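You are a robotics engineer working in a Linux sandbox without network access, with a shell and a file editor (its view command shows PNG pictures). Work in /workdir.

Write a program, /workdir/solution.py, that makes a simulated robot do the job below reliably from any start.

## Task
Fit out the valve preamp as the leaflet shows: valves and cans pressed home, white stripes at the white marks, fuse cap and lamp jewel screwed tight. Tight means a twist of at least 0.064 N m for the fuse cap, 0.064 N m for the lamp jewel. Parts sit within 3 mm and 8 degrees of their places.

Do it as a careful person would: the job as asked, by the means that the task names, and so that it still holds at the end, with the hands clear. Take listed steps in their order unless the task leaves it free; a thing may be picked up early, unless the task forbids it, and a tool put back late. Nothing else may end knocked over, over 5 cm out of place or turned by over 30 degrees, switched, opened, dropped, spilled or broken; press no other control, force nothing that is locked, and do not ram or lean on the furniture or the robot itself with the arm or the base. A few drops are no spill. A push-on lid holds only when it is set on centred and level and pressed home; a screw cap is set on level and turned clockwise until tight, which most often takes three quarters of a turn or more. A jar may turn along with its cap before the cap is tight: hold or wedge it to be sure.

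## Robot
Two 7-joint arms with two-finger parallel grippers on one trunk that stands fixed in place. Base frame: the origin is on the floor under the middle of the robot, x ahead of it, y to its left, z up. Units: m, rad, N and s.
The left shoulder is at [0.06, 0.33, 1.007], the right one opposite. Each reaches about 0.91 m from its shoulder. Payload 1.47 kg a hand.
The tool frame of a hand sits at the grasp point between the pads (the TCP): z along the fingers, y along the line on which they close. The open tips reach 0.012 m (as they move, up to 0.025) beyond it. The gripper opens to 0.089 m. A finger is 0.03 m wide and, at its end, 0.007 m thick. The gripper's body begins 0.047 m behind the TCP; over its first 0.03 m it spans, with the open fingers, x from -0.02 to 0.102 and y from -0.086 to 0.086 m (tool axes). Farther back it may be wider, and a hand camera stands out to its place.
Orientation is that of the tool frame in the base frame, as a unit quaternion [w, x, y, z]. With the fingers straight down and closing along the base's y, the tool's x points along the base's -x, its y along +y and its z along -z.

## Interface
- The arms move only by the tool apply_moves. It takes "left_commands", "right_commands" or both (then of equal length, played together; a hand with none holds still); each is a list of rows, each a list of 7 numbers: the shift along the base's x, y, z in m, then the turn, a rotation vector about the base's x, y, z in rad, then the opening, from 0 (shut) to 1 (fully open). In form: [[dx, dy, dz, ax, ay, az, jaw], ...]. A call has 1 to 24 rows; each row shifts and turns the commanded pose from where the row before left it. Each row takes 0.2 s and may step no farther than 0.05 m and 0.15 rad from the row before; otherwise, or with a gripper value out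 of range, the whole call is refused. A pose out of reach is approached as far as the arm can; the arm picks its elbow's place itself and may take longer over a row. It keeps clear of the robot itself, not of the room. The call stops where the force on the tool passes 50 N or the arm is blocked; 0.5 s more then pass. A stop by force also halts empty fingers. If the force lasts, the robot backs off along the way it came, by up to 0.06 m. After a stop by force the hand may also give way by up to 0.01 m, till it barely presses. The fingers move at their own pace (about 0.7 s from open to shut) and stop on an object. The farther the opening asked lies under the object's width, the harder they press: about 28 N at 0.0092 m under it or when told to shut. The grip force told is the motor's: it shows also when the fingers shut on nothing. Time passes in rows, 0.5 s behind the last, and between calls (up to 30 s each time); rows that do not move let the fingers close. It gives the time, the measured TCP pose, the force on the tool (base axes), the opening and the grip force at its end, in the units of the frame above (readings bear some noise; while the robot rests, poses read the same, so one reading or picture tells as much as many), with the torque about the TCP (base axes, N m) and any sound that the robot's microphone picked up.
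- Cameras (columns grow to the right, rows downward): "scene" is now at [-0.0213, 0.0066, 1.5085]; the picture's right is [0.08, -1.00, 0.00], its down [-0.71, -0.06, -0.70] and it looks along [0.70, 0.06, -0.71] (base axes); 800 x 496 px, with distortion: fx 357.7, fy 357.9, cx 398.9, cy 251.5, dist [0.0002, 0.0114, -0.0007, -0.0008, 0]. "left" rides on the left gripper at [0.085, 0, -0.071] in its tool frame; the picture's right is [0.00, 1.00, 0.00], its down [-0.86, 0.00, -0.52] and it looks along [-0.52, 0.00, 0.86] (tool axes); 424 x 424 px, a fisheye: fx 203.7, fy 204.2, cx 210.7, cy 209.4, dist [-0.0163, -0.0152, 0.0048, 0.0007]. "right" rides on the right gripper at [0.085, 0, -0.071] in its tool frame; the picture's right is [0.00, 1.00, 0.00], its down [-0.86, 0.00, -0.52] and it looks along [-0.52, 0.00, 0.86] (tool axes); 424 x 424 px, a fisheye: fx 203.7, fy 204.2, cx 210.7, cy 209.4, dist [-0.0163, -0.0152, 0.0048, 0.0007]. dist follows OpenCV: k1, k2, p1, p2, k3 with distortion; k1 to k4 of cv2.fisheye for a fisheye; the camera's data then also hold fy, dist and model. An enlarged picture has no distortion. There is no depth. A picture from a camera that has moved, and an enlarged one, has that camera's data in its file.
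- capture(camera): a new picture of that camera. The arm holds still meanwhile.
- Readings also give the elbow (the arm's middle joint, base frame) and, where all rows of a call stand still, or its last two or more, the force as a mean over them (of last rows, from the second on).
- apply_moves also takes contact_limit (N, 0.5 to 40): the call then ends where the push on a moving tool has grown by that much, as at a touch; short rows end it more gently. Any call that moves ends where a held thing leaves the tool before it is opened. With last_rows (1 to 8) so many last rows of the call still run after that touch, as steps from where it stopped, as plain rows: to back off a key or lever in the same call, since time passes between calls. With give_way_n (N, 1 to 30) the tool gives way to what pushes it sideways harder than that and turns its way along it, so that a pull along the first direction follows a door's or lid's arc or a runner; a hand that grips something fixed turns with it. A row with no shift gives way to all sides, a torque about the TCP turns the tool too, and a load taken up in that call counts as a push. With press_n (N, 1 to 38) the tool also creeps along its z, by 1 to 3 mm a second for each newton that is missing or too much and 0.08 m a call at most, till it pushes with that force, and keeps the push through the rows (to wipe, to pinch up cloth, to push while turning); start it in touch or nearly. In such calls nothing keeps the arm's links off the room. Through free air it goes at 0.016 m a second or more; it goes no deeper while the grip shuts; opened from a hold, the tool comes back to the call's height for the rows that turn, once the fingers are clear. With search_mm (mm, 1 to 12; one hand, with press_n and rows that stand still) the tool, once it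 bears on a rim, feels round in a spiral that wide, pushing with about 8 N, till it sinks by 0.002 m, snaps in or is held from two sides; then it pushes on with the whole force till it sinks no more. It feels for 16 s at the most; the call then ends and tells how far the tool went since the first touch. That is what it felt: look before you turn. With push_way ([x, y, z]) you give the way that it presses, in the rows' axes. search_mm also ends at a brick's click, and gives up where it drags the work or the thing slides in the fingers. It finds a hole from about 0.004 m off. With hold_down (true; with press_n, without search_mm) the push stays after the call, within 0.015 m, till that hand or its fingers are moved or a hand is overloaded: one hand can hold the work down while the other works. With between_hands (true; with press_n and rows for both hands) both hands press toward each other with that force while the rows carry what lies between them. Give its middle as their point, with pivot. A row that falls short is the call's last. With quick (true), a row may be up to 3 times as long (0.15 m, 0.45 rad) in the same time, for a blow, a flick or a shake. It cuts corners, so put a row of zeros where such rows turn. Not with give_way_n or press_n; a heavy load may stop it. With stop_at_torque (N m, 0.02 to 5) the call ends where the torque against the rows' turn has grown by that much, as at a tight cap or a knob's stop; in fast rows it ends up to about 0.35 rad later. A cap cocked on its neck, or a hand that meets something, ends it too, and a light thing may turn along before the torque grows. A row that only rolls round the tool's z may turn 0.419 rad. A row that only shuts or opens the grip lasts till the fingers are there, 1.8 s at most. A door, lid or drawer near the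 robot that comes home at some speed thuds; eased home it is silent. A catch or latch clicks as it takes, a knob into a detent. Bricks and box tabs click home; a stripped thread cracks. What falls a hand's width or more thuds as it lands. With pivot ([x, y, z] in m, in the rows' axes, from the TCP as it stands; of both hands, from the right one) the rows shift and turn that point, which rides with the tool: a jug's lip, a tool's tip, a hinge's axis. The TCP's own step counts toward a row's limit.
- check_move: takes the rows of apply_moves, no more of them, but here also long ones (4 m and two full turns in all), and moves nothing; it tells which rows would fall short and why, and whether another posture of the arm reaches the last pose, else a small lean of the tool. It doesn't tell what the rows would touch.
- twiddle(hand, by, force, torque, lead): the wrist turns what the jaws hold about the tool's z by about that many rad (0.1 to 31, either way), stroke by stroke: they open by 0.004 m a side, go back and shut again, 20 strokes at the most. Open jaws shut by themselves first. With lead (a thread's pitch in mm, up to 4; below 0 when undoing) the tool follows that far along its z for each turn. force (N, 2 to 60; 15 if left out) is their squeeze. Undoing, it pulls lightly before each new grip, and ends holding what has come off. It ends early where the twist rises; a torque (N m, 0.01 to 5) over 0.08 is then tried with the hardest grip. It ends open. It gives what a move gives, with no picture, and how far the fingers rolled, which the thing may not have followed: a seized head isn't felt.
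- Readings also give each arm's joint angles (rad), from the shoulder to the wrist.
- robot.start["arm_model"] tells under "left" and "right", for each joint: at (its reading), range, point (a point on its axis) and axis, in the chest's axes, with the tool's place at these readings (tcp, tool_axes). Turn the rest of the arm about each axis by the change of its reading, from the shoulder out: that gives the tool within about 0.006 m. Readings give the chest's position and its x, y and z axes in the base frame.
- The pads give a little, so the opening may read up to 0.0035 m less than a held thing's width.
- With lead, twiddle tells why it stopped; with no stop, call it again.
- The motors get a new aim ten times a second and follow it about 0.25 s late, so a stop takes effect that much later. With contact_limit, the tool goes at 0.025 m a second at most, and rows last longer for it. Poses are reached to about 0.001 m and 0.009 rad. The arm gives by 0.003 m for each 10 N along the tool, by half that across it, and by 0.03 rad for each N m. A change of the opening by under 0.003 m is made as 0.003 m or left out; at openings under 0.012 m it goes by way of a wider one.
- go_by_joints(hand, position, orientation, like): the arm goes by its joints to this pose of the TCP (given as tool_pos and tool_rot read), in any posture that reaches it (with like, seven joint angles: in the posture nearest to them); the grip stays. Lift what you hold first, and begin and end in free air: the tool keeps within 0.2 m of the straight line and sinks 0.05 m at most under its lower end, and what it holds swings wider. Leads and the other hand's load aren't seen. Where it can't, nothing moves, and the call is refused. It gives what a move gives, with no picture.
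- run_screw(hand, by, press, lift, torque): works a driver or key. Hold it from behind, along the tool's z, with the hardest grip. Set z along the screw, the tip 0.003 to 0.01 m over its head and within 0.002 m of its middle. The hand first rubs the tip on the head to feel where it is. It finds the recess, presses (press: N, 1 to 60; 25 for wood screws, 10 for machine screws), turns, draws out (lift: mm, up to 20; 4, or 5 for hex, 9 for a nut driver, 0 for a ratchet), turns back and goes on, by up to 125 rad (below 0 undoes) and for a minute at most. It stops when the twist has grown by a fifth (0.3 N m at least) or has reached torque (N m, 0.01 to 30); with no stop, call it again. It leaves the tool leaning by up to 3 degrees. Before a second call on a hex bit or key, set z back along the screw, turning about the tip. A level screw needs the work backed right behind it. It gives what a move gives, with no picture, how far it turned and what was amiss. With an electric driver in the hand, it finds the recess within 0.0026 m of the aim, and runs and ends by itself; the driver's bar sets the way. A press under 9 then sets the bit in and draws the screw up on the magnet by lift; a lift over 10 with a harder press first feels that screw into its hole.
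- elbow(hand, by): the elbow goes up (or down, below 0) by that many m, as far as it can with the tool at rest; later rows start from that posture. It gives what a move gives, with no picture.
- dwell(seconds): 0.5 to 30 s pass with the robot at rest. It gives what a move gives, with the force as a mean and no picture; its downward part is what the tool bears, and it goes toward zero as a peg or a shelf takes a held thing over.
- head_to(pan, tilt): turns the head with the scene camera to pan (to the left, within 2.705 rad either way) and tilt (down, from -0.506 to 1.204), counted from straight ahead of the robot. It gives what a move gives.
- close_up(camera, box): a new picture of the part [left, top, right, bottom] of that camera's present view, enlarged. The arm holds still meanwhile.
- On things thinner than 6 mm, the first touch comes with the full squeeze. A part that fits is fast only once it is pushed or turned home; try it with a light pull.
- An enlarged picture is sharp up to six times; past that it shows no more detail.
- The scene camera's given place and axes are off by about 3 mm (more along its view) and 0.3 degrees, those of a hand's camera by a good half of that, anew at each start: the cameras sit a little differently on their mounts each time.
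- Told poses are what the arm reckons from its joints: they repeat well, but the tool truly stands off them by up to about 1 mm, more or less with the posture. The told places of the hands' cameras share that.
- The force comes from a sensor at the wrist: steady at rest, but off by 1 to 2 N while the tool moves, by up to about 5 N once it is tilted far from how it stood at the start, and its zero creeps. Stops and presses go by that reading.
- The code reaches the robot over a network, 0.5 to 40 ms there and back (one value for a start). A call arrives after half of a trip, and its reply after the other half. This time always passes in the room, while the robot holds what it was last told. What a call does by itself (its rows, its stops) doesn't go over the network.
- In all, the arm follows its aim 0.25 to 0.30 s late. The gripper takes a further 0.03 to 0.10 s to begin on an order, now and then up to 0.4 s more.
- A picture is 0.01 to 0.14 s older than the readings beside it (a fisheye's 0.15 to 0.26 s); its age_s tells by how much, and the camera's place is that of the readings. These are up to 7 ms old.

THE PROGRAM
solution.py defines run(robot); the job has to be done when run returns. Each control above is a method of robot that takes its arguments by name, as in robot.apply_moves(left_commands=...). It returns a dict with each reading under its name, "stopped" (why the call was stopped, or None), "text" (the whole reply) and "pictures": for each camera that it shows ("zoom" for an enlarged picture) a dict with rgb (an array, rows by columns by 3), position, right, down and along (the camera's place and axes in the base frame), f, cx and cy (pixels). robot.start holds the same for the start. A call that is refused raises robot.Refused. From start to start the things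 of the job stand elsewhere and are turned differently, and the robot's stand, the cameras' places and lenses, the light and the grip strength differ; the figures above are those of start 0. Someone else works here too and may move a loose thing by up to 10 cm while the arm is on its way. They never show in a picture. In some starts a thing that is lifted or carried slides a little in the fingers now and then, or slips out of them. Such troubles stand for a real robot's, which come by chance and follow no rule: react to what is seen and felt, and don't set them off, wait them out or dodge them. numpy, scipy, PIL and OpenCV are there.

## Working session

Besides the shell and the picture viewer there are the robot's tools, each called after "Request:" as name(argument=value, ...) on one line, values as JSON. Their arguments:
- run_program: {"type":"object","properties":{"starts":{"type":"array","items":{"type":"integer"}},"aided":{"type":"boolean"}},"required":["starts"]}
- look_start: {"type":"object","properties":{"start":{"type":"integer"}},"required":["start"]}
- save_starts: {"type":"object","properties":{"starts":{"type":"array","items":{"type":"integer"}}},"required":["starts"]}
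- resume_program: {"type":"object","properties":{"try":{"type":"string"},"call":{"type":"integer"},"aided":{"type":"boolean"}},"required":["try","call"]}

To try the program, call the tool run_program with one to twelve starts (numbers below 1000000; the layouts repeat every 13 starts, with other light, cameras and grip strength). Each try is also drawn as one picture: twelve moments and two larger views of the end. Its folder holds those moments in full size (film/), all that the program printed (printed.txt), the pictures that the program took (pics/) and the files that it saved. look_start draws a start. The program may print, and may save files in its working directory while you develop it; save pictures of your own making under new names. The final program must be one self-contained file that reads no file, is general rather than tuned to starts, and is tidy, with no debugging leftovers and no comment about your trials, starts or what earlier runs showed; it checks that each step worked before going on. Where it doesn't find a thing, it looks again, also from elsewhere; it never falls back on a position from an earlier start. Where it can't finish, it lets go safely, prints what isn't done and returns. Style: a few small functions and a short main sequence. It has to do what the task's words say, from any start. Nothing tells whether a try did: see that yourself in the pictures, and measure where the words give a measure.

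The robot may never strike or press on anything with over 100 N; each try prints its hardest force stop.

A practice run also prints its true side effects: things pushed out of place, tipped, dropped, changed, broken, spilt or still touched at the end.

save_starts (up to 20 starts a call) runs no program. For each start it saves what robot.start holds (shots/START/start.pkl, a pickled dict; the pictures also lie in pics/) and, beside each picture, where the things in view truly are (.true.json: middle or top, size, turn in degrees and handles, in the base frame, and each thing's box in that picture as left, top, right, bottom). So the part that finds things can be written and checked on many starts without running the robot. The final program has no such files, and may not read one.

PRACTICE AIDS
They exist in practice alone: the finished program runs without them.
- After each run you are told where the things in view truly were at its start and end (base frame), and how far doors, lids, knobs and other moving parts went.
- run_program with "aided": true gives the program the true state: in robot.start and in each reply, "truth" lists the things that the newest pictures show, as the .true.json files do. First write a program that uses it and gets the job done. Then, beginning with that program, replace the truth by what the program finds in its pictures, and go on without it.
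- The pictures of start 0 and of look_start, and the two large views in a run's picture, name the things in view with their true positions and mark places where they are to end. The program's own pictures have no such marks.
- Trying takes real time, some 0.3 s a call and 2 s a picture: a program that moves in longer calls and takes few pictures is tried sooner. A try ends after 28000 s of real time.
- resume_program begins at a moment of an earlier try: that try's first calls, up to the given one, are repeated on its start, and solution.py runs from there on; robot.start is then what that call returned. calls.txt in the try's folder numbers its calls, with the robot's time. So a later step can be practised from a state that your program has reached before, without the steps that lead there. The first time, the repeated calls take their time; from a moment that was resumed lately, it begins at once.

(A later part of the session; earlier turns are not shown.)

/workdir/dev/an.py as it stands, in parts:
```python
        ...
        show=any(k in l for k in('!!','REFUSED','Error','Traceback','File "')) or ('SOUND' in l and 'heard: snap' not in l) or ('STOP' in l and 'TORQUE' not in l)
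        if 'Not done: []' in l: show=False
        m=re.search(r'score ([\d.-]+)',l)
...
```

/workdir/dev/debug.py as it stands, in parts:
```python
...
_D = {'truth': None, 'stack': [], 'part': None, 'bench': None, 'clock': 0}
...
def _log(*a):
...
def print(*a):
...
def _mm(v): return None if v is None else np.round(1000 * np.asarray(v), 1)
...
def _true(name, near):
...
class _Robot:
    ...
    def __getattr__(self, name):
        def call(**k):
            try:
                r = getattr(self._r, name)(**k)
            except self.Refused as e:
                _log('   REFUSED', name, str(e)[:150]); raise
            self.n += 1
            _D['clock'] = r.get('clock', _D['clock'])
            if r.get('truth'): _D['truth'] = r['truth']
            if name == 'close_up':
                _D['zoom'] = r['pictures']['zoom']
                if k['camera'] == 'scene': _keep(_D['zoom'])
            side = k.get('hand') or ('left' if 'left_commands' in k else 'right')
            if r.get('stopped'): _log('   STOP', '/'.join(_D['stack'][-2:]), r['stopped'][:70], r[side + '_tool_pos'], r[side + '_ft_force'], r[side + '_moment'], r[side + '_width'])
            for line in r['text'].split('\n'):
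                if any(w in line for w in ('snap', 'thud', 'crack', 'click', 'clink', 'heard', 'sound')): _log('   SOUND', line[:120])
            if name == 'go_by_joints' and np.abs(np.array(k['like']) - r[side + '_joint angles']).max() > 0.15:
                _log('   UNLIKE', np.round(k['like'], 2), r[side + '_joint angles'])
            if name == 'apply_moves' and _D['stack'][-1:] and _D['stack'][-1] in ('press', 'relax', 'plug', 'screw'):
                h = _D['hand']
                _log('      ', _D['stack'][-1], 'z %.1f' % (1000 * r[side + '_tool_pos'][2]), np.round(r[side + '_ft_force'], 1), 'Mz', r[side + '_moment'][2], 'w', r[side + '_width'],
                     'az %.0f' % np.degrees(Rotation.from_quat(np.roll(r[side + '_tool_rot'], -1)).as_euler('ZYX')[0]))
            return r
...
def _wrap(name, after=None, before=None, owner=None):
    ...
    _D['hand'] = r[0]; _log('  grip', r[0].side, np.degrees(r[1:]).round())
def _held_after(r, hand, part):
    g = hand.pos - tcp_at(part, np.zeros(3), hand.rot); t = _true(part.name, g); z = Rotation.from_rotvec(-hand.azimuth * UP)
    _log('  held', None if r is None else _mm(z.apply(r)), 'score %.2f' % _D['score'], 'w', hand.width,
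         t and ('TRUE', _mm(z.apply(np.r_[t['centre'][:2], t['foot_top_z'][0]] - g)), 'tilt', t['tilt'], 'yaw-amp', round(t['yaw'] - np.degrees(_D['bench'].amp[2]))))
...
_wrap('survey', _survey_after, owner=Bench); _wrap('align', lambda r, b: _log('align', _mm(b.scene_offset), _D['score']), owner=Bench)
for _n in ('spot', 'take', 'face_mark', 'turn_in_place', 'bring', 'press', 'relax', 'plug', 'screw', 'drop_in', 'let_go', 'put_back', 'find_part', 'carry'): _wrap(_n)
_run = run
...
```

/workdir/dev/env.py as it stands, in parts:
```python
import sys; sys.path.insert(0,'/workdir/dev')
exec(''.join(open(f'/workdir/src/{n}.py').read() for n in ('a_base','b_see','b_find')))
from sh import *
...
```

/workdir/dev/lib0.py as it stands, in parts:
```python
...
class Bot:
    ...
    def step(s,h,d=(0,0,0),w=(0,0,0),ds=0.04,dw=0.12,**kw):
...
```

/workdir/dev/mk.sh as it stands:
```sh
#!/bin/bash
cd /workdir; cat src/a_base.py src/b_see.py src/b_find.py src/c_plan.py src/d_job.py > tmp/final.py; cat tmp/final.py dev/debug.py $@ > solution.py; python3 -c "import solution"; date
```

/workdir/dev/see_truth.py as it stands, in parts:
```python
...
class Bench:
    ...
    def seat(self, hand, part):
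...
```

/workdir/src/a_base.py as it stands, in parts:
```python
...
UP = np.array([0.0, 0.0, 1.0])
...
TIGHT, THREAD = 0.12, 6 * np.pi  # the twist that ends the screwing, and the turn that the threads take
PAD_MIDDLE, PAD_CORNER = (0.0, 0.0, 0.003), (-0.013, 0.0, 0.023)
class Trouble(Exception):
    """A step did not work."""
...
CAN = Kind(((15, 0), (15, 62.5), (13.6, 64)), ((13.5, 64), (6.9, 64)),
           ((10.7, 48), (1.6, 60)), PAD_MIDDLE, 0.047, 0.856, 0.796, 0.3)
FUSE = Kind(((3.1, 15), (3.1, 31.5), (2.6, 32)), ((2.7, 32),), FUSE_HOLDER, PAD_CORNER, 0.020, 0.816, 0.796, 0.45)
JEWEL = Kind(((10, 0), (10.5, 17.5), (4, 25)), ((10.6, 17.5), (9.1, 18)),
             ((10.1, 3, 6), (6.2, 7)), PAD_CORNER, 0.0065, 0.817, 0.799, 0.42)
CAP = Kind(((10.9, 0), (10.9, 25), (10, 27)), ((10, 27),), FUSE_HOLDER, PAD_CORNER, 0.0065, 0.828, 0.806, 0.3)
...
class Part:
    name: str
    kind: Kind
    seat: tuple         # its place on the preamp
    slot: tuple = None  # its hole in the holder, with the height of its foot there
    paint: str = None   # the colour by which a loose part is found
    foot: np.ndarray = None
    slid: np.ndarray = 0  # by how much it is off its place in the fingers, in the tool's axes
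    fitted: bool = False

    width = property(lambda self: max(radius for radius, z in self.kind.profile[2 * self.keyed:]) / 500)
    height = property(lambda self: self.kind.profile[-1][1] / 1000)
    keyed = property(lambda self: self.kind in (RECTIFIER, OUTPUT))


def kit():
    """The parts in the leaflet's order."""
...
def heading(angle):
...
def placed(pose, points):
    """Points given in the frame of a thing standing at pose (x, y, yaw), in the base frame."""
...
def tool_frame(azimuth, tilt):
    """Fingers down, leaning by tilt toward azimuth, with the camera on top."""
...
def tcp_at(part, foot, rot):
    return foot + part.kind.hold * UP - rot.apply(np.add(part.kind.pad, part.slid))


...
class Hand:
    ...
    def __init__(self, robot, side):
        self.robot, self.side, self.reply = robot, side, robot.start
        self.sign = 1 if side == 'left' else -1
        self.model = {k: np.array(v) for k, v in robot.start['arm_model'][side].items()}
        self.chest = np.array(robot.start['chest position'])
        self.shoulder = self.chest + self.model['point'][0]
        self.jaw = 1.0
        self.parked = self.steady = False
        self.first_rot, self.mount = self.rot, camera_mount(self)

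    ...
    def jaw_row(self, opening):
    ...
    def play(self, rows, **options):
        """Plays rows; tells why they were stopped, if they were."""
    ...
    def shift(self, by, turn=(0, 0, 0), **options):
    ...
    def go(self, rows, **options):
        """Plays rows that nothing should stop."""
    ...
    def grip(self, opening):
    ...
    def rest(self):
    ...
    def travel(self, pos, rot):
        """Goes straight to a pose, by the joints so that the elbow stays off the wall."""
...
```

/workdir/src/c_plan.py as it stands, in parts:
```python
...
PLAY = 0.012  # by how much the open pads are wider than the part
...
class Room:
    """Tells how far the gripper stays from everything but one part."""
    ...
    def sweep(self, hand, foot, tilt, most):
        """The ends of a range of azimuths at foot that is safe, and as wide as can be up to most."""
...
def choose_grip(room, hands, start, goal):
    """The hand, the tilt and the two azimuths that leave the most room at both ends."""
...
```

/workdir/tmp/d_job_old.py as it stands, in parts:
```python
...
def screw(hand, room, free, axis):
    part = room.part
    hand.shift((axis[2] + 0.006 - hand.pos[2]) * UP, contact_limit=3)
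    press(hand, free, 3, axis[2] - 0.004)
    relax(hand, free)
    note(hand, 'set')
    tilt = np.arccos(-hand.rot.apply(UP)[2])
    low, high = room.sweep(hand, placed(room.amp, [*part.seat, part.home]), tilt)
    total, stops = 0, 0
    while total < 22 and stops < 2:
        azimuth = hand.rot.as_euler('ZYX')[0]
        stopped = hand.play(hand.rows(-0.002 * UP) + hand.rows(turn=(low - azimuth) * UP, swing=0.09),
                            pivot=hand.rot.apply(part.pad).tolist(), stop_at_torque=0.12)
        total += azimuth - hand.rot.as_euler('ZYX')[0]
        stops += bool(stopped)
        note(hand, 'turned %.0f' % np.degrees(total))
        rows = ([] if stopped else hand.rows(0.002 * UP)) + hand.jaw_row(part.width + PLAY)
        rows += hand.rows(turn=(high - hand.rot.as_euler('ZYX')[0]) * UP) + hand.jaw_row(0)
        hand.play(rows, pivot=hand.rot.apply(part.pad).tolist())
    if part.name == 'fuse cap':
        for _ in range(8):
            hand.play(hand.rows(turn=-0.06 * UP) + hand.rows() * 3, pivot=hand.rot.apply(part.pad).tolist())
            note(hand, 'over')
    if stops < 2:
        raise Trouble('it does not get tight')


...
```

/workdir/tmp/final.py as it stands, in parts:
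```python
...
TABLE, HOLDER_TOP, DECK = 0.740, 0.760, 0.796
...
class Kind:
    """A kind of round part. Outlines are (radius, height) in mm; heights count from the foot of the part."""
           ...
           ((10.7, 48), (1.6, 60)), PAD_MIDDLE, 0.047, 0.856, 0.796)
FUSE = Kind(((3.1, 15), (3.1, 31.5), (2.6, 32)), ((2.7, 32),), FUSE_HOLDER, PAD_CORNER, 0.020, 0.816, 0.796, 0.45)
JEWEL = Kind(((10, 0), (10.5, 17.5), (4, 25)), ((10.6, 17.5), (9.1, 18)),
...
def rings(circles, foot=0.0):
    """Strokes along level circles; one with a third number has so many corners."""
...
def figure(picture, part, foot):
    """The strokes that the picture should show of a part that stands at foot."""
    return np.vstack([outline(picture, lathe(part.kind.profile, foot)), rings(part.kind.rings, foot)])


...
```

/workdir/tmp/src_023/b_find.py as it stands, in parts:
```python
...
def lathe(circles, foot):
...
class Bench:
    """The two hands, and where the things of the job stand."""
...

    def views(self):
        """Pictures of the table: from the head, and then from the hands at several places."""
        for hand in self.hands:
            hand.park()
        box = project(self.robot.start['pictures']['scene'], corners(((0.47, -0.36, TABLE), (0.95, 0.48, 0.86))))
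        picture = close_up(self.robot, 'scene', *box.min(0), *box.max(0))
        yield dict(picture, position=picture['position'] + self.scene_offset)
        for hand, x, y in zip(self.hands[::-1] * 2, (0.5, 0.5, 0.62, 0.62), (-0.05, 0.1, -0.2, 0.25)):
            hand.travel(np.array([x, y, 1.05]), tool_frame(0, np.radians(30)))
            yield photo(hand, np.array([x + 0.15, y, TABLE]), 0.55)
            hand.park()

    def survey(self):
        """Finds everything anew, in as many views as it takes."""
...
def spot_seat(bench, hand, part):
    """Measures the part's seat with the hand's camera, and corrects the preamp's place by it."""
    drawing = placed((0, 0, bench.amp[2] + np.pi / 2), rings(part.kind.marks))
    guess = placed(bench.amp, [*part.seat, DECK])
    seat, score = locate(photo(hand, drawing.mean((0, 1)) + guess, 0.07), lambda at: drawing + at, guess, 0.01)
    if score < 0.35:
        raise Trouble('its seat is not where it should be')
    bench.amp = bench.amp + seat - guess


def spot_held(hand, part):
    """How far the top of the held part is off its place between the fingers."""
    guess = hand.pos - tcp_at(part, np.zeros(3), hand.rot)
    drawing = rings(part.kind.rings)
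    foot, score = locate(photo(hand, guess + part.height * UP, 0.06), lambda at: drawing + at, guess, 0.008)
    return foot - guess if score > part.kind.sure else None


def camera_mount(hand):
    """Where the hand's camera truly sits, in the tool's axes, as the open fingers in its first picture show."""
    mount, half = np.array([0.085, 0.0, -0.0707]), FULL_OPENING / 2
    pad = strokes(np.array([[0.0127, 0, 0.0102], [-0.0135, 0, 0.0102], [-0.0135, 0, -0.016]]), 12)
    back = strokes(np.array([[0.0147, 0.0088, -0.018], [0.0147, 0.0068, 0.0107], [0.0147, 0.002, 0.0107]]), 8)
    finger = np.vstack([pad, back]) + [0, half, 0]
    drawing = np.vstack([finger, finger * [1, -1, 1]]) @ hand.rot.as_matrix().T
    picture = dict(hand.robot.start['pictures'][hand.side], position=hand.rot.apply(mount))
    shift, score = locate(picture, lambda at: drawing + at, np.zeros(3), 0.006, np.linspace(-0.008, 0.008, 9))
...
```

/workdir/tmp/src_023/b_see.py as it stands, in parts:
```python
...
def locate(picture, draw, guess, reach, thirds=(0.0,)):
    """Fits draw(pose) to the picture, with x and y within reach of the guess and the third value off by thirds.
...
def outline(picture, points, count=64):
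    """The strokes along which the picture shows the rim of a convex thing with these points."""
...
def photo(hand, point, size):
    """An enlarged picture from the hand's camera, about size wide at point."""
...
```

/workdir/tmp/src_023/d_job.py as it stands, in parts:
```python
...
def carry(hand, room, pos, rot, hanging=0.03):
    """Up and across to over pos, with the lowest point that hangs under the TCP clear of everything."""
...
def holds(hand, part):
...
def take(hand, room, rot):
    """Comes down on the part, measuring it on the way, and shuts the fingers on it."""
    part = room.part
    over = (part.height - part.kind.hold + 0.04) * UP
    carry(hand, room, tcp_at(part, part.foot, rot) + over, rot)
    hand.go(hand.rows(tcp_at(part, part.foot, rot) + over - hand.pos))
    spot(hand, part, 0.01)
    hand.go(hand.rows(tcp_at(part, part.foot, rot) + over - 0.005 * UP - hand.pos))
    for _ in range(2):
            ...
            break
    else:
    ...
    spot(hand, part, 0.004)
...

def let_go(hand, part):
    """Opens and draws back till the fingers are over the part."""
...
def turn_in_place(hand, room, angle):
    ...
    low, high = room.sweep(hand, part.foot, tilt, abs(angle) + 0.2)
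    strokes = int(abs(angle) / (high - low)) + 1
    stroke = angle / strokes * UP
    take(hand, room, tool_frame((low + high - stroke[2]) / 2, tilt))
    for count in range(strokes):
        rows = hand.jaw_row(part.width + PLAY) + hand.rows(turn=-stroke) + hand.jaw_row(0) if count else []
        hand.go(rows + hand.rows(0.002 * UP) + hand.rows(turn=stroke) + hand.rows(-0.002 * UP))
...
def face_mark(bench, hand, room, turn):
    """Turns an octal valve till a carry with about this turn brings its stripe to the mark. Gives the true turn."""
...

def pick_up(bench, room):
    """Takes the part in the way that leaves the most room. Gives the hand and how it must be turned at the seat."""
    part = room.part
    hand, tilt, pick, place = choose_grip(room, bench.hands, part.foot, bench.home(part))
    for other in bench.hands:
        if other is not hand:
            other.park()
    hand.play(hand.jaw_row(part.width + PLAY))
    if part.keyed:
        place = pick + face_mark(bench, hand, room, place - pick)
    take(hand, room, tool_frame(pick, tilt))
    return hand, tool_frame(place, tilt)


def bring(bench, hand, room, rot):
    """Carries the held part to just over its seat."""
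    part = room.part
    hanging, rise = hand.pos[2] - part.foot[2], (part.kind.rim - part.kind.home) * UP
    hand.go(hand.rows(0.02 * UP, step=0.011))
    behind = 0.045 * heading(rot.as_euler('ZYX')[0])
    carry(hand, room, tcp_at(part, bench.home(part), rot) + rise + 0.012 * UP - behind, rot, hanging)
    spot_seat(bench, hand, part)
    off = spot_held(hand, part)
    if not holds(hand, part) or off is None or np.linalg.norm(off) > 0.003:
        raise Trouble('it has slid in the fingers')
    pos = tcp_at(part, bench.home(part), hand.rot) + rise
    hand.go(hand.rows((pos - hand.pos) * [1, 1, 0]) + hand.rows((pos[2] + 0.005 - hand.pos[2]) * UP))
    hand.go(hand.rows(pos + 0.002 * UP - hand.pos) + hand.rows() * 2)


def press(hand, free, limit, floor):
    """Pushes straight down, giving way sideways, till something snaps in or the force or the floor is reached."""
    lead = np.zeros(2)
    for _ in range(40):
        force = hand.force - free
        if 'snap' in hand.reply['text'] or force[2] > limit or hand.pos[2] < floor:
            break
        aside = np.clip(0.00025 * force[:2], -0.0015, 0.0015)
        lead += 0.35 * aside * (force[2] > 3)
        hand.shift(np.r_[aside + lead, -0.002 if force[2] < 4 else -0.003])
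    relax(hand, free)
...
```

```bash
cd /workdir; python3 - <<'E'
def sub(f,a,b,n=1):
    s=open(f).read(); assert s.count(a)>=1,(f,a); assert n!=1 or s.count(a)==1,(f,a,s.count(a)); open(f,'w').write(s.replace(a,b))
A,B,F,C,D=[f'src/{n}.py' for n in('a_base','b_see','b_find','c_plan','d_job')]
sub(F,'''    """Measures the part's seat with the hand's camera, and corrects the preamp's place by it."""''',
      '''    """Measures the part's seat with the hand's camera, and corrects the preamp's place by it, if it is seen."""''')
sub(F,'''    if score < 0.35:
        raise Trouble('its seat is not where it should be')
    bench.amp = bench.amp + seat - guess
''','''    if score > 0.33:
        bench.amp = bench.amp + seat - guess
    return score > 0.33
''')
sub(F,'''    """How far the top of the held part is off its place between the fingers."""
''','''    """Corrects the held part's place in the fingers by a look at its top. Tells how far it was off."""
''')
sub(F,'''drawing + at, guess, 0.008)
    return foot - guess if score > part.kind.sure else None
''','''drawing + at, guess, 0.01)
    if score < part.kind.sure:
        return np.inf
    part.slid = part.slid + hand.rot.inv().apply(foot - guess)
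    return np.linalg.norm(foot - guess)


def spot_sideways(viewer, hand, part):
    """Corrects the held part's place in the fingers by a look from the other hand. Gives its backward lean."""
    foot = hand.pos - tcp_at(part, np.zeros(3), hand.rot)
    picture = photo(viewer, foot + part.height / 2 * UP, part.height + 0.05)
    plane = np.array([heading(hand.azimuth), UP, heading(hand.azimuth - np.pi / 2)])
    picture.update({axis: plane @ picture[axis] for axis in ('right', 'down', 'along')},
                   position=plane @ (picture['position'] - foot - part.kind.hold * UP))
    body = lathe(part.kind.profile, -part.kind.hold * UP)[:, [0, 2, 1]]
    pose, score = locate(picture, lambda at: outline(picture, placed(at, body), 128), np.zeros(3), 0.012,
                         np.radians(np.arange(-16, 17, 1.0)))
    if score < 0.15:
        raise Trouble('it lies askew in the fingers')
    part.slid = part.slid + hand.rot.inv().apply(pose[:2] @ plane[:2])
    return pose[2]
''')
s=open(D).read()
s=s[:s.index('def pick_up')]+'''def pick_up(bench, room):
    """Takes the part in the way that leaves the most room. Gives the hand, and its azimuth for the seat."""
    part = room.part
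    hand, tilt, pick, place = choose_grip(room, bench.hands, part.foot, bench.home(part))
    bench.other(hand).park()
    hand.grip(part.width + PLAY)
    if part.keyed:
        place = pick + face_mark(bench, hand, room, place - pick)
    take(hand, room, tool_frame(pick, tilt))
    return hand, place


def hold_over(hand, room, foot, rot):
    """Carries the held part till its foot is at foot, or over it if things are in the way."""
    carry(hand, room, tcp_at(room.part, foot, rot), rot, tcp_at(room.part, np.zeros(3), rot)[2])


def bring(bench, hand, room, rot):
    """Carries the held part to just over its seat, after a look at both."""
    part = room.part
    rise = (part.kind.rim - part.kind.home) * UP
    for back in 0.045 + 0.06 * max(hand.tilt - 0.6, 0) + np.array([0, 0.025]):
        hold_over(hand, room, bench.home(part) + rise + 0.012 * UP - back * heading(rot.as_euler('ZYX')[0]), rot)
        if spot_seat(bench, hand, part):
            break
    else:
        raise Trouble('its seat is not where it should be')
    if not holds(hand, part) or spot_held(hand, part) > 0.002:
        raise Trouble('it has slid in the fingers')
    lower(hand, tcp_at(part, bench.home(part) + rise + 0.002 * UP, hand.rot))


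def lower(hand, pos):
    """Across and then down to pos, noting on the way what the force reads in free air."""
    hand.go(hand.rows((pos - hand.pos) * [1, 1, 0]) + hand.rows((pos[2] + 0.006 - hand.pos[2]) * UP))
    hand.free = hand.force
    hand.go(hand.rows(pos - hand.pos) + hand.rows() * 2)


def press(hand, limit, floor):
    """Pushes straight down, giving way sideways, till the force or the floor is reached. Tells of a snap."""
    lead = np.zeros(2)
    for _ in range(50):
        push, snapped = hand.force - hand.free, 'snap' in hand.reply['text']
        if snapped or push[2] > limit or hand.pos[2] < floor:
            break
        aside = np.clip(0.00025 * push[:2], -0.0015, 0.0015)
        lead += 0.35 * aside * (push[2] > 3)
        hand.shift(np.r_[aside + lead, -0.002 if push[2] < 4 else -0.003])
    relax(hand)
    return snapped


def relax(hand):
    """Gives way till the hand bears next to nothing."""
    for _ in range(6):
        push = hand.force - hand.free
        if np.linalg.norm(push) < 2.5:
            break
        hand.shift(np.clip(push * [0.00025, 0.00025, 0.0009], -0.016, 0.016))


def is_fast(hand):
    """Tries the held part with a light pull."""
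    top = hand.pos[2] + 0.002
    for _ in range(15):
        if (hand.force - hand.free)[2] < -3.5 or hand.pos[2] > top:
            break
        hand.shift(0.001 * UP)
    fast = hand.pos[2] < top
    relax(hand)
    return fast


def plug(hand, part, home):
    """Presses a valve or a can home."""
    if part.kind is CAN:
        hand.shift((home + 0.005 - hand.pos[2]) * UP, contact_limit=4)
    if not (press(hand, 32, home - 0.006) or hand.pos[2] < home + 0.002 and is_fast(hand)):
        raise Trouble('it does not go home')


def drop_in(hand, home):
    """Lowers the fuse into its holder, as far as the fingers can follow."""
    press(hand, 4, home + 0.005)
    if hand.pos[2] > home + 0.009:
        raise Trouble('it does not go into its holder')


def screw(bench, hand, room, home):
    """Sets the cap or the jewel on its thread and turns it, stroke by stroke, till a new grip turns it no more."""
    part, total, stops = room.part, 0, 0
    hand.shift((home + 0.006 - hand.pos[2]) * UP, contact_limit=3)
    press(hand, 3, home - 0.004)
    low, high = room.sweep(hand, bench.home(part), hand.tilt, np.radians(70))
    while True:
        before, pivot = hand.azimuth, hand.rot.apply(part.pad).tolist()
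        stopped = hand.play(hand.rows(-0.002 * UP) + hand.rows(turn=min(low - before, 0) * UP, swing=0.09),
                            pivot=pivot, stop_at_torque=TIGHT)
        total, stops = total + max(before - hand.azimuth, 0.02), stops + 1 if stopped else 0
        if stops > (1 if total > 0.7 * THREAD else 3) or total > 1.5 * THREAD or not holds(hand, part):
            break
        rows = ([] if stopped else hand.rows(0.002 * UP)) + hand.jaw_row(part.width + PLAY)
        hand.go(rows + hand.rows(turn=(high - hand.azimuth) * UP) + hand.jaw_row(0),
                pivot=hand.rot.apply(part.pad).tolist())
    if not (stopped and holds(hand, part) and total > 0.7 * THREAD):
        raise Trouble('it does not run down its thread and get tight')


def install(bench, hand, room, rot):
    """Takes the held part to its seat and makes it fast there."""
    part = room.part
    bring(bench, hand, room, rot)
    home = tcp_at(part, bench.home(part), rot)[2]
    if part.kind is FUSE:
        drop_in(hand, home)
    elif part.kind in (JEWEL, CAP):
        screw(bench, hand, room, home)
    else:
        plug(hand, part, home)


def gauge(bench, hand, room):
    """Shows the held part to the other hand, to learn how it has slid. Gives the tilt that holds it upright."""
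    foot, viewer = np.array([0.58, 0.0, 0.95]), bench.other(hand)
    hold_over(hand, room, foot, tool_frame(-hand.sign * np.pi / 4, hand.tilt))
    view = tool_frame(hand.sign * np.pi / 4, np.radians(60))
    viewer.travel(foot + 0.03 * UP - view.apply([0.085, 0, 0.09]), view)
    try:
        lean = spot_sideways(viewer, hand, room.part)
    finally:
        viewer.park()
    hand.go(hand.rows(turn=lean * heading(hand.azimuth + np.pi / 2)))
    spot_held(hand, room.part)
    return hand.tilt


def put_back(hand, room, rot):
    """Sets the held part down where it was taken."""
    part = room.part
    hold_over(hand, room, part.foot, rot)
    lower(hand, tcp_at(part, part.foot + (0.016 if part.slot else 0.008) * UP, rot))
    press(hand, 3, tcp_at(part, part.foot, rot)[2] - 0.006)
    let_go(hand, part)


def fit(bench, part):
    """One try at a part, from finding it to having it fast in its place."""
    bench.survey()
    if part.foot is None:
        raise Trouble('it is not to be seen')
    room = Room(bench, part)
    hand, place = pick_up(bench, room)
    pick, tilt = hand.azimuth, hand.tilt
    hand.go(hand.rows(0.02 * UP, step=0.011))
    for last in (False, False, False, True):
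        try:
            install(bench, hand, room, tool_frame(place, tilt))
            break
        except Trouble as trouble:
            print(f'{part.name}: {trouble}')
            if not holds(hand, part):
                raise
            if part.paint or last:
                put_back(hand, room, tool_frame(pick, tilt))
                raise
            tilt = gauge(bench, hand, room)
    let_go(hand, part)
    part.fitted = True


def withdraw(bench):
    """Opens shut fingers a little and lifts the hands off the work."""
    for hand in bench.hands:
        if not hand.parked:
            hand.rest()
            rows = hand.jaw_row(hand.width + PLAY) if hand.jaw == 0 else []
            hand.play(rows + hand.rows(max(0.97 - hand.pos[2], 0) * UP))


def insist(bench, step, *arguments):
    """Tries a step till it works, five times at the most. Tells whether it did."""
    for _ in range(5):
        try:
            step(bench, *arguments)
            return True
        except Trouble as trouble:
            print('Trouble:', trouble)
            withdraw(bench)
    return False


def run(robot):
    bench = Bench(robot)
    for hand in bench.hands:
        roll = hand.reply[hand.side + '_joint angles'][6]
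        hand.play(hand.rows(turn=-np.sign(roll) * hand.sign * np.pi * UP, swing=0.4))
    done = insist(bench, Bench.align) and all(insist(bench, fit, part) for part in bench.parts)
    insist(bench, Bench.park)
    print('Done.' if done else 'Not done: ' + ', '.join(part.name for part in bench.parts if not part.fitted))
'''
s=s.replace("""    part = room.part
    over = (part""","""    part = room.part
    part.slid = 0
    over = (part""")
s=s.replace("""    strokes = int(abs(angle) / (high - low)) + 1
    stroke = angle / strokes * UP""","""    count = int(abs(angle) / (high - low)) + 1
    stroke = angle / count * UP""").replace("""    for count in range(strokes):
        rows = hand.jaw_row(part.width + PLAY) + hand.rows(turn=-stroke) + hand.jaw_row(0) if count else []""","""    for again in range(count):
        rows = hand.jaw_row(part.width + PLAY) + hand.rows(turn=-stroke) + hand.jaw_row(0) if again else []""")
open(D,'w').write(s)
sub(A,"rot.apply(np.add(part.kind.pad, part.slid))\n","rot.apply(part.pad)\n")
sub(A,"""    keyed = property""","""    pad = property(lambda self: np.add(self.kind.pad, self.slid))
    keyed = property""")
sub(A,"        self.jaw = 1.0\n","        self.jaw, self.free = 1.0, np.zeros(3)\n")
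sub(F,'''    def views(self):
        """Pictures of the table: from the head, and then from the hands at several places."""
        for hand in self.hands:
            hand.park()
''','''    def other(self, hand):
        return self.hands[hand is self.hands[0]]

    def park(self):
        for hand in self.hands:
            hand.park()

    def views(self):
        """Pictures of the table: from the head, and then from the hands at several places."""
        self.park()
''')
sub('dev/debug.py','''def _held_after(r, hand, part):
    g = hand.pos - tcp_at(part, np.zeros(3), hand.rot); t = _true(part.name, g); z = Rotation.from_rotvec(-hand.azimuth * UP)
    _log('  held', None if r is None else _mm(z.apply(r)), ''','''def _side_after(r, viewer, hand, part):
    g = hand.pos - tcp_at(part, np.zeros(3), hand.rot); t = _true(part.name, g); z = Rotation.from_rotvec(-hand.azimuth * UP)
    _log('  side', _mm(_D['moved'][:2]), 'lean %.1f score %.2f' % (np.degrees(r), _D['score']), t and ('TRUE', _mm(z.apply(np.r_[t['centre'][:2], t['foot_top_z'][0]] - g)), 'tilt', t['tilt']))
_wrap('spot_sideways', _side_after)
def _held_after(r, hand, part):
    g = hand.pos - tcp_at(part, np.zeros(3), hand.rot); t = _true(part.name, g); z = Rotation.from_rotvec(-hand.azimuth * UP)
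    _log('  held', None if r > 1 else _mm(z.apply(_D['moved'])), ''')
sub('dev/debug.py',"'relax', 'plug', 'screw', 'drop_in'","'relax', 'gauge', 'is_fast', 'plug', 'screw', 'drop_in'")
sub('dev/debug.py',"('press', 'relax', 'plug', 'screw'):","('press', 'relax', 'plug', 'screw', 'is_fast'):")
sub('dev/an.py',"if 'Not done: []' in l: show=False","if '!! Done' in l: show=False\n        if ' side ' in l: show=True")
E
cat > dev/inject.py <<'E'


# ======== fault injection: the fingers take the part off its planned place, unknown to the program
_rng = np.random.default_rng(int(abs(hash(str(np.random.default_rng().random())))) % 1000)
_pick_up, _seen = pick_up, set()
def pick_up(bench, room):
    hand, place = _pick_up(bench, room)
    part = room.part
    if part.name in _seen or part.name not in INJECT: return hand, place
    _seen.add(part.name)
    rot = hand.rot
    a, size = _rng.uniform(-0.3, np.pi + 0.3), _rng.uniform(0.002, 0.006) * (0.6 if part.kind.pad == PAD_CORNER else 1)
    by = size * (np.cos(a) * heading(hand.azimuth) + np.sin(a) * UP)
    lean = np.radians(_rng.uniform(-7, 7))
    pivot = rot.apply(part.pad).tolist()
    hand.go(hand.jaw_row(part.width + PLAY) + hand.rows(by, lean * heading(hand.azimuth + np.pi / 2)) + hand.rows() + hand.jaw_row(0), pivot=pivot)
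    hand.go(hand.rows(0.018 * UP, step=0.011))
    hand.go(hand.rows(turn=-lean * heading(hand.azimuth + np.pi / 2)), pivot=pivot)
    _log('!! INJECT', _mm([-size * np.cos(a), -size * np.sin(a)]), 'lean %.1f' % np.degrees(lean))
    return hand, place
INJECT = [p.name for p in kit()]
E
dev/mk.sh dev/inject.py; nproc
```

```text
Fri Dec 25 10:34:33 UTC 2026
2
```

```bash
cd /workdir; python3 - <<'E'
def sub(f,a,b,n=1):
    s=open(f).read(); assert s.count(a)==1,(f,a,s.count(a)); open(f,'w').write(s.replace(a,b))
A,B,F,C,D=[f'src/{n}.py' for n in('a_base','b_see','b_find','c_plan','d_job')]
sub(A,"FUSE = Kind(((3.1, 15),","FUSE = Kind(((3.1, 0),")
sub(F,"""    return np.vstack([outline(picture, lathe(part.kind.profile, foot)), rings(part.kind.rings, foot)])""",
"""    body = np.maximum(lathe(part.kind.profile, foot), [-np.inf, -np.inf, HOLDER_TOP if part.slot else TABLE])
    return np.vstack([outline(picture, body), rings(part.kind.rings, foot)])""")
sub('dev/inject.py',"INJECT = [p.name for p in kit()]","INJECT = [p.name for p in kit() if _rng.random() < (0.3 if p.paint else 0.65)]")
E
dev/mk.sh dev/inject.py; python3 -m pyflakes tmp/final.py
```

```text
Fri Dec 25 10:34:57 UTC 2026
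python3.13: No module named pyflakes
```

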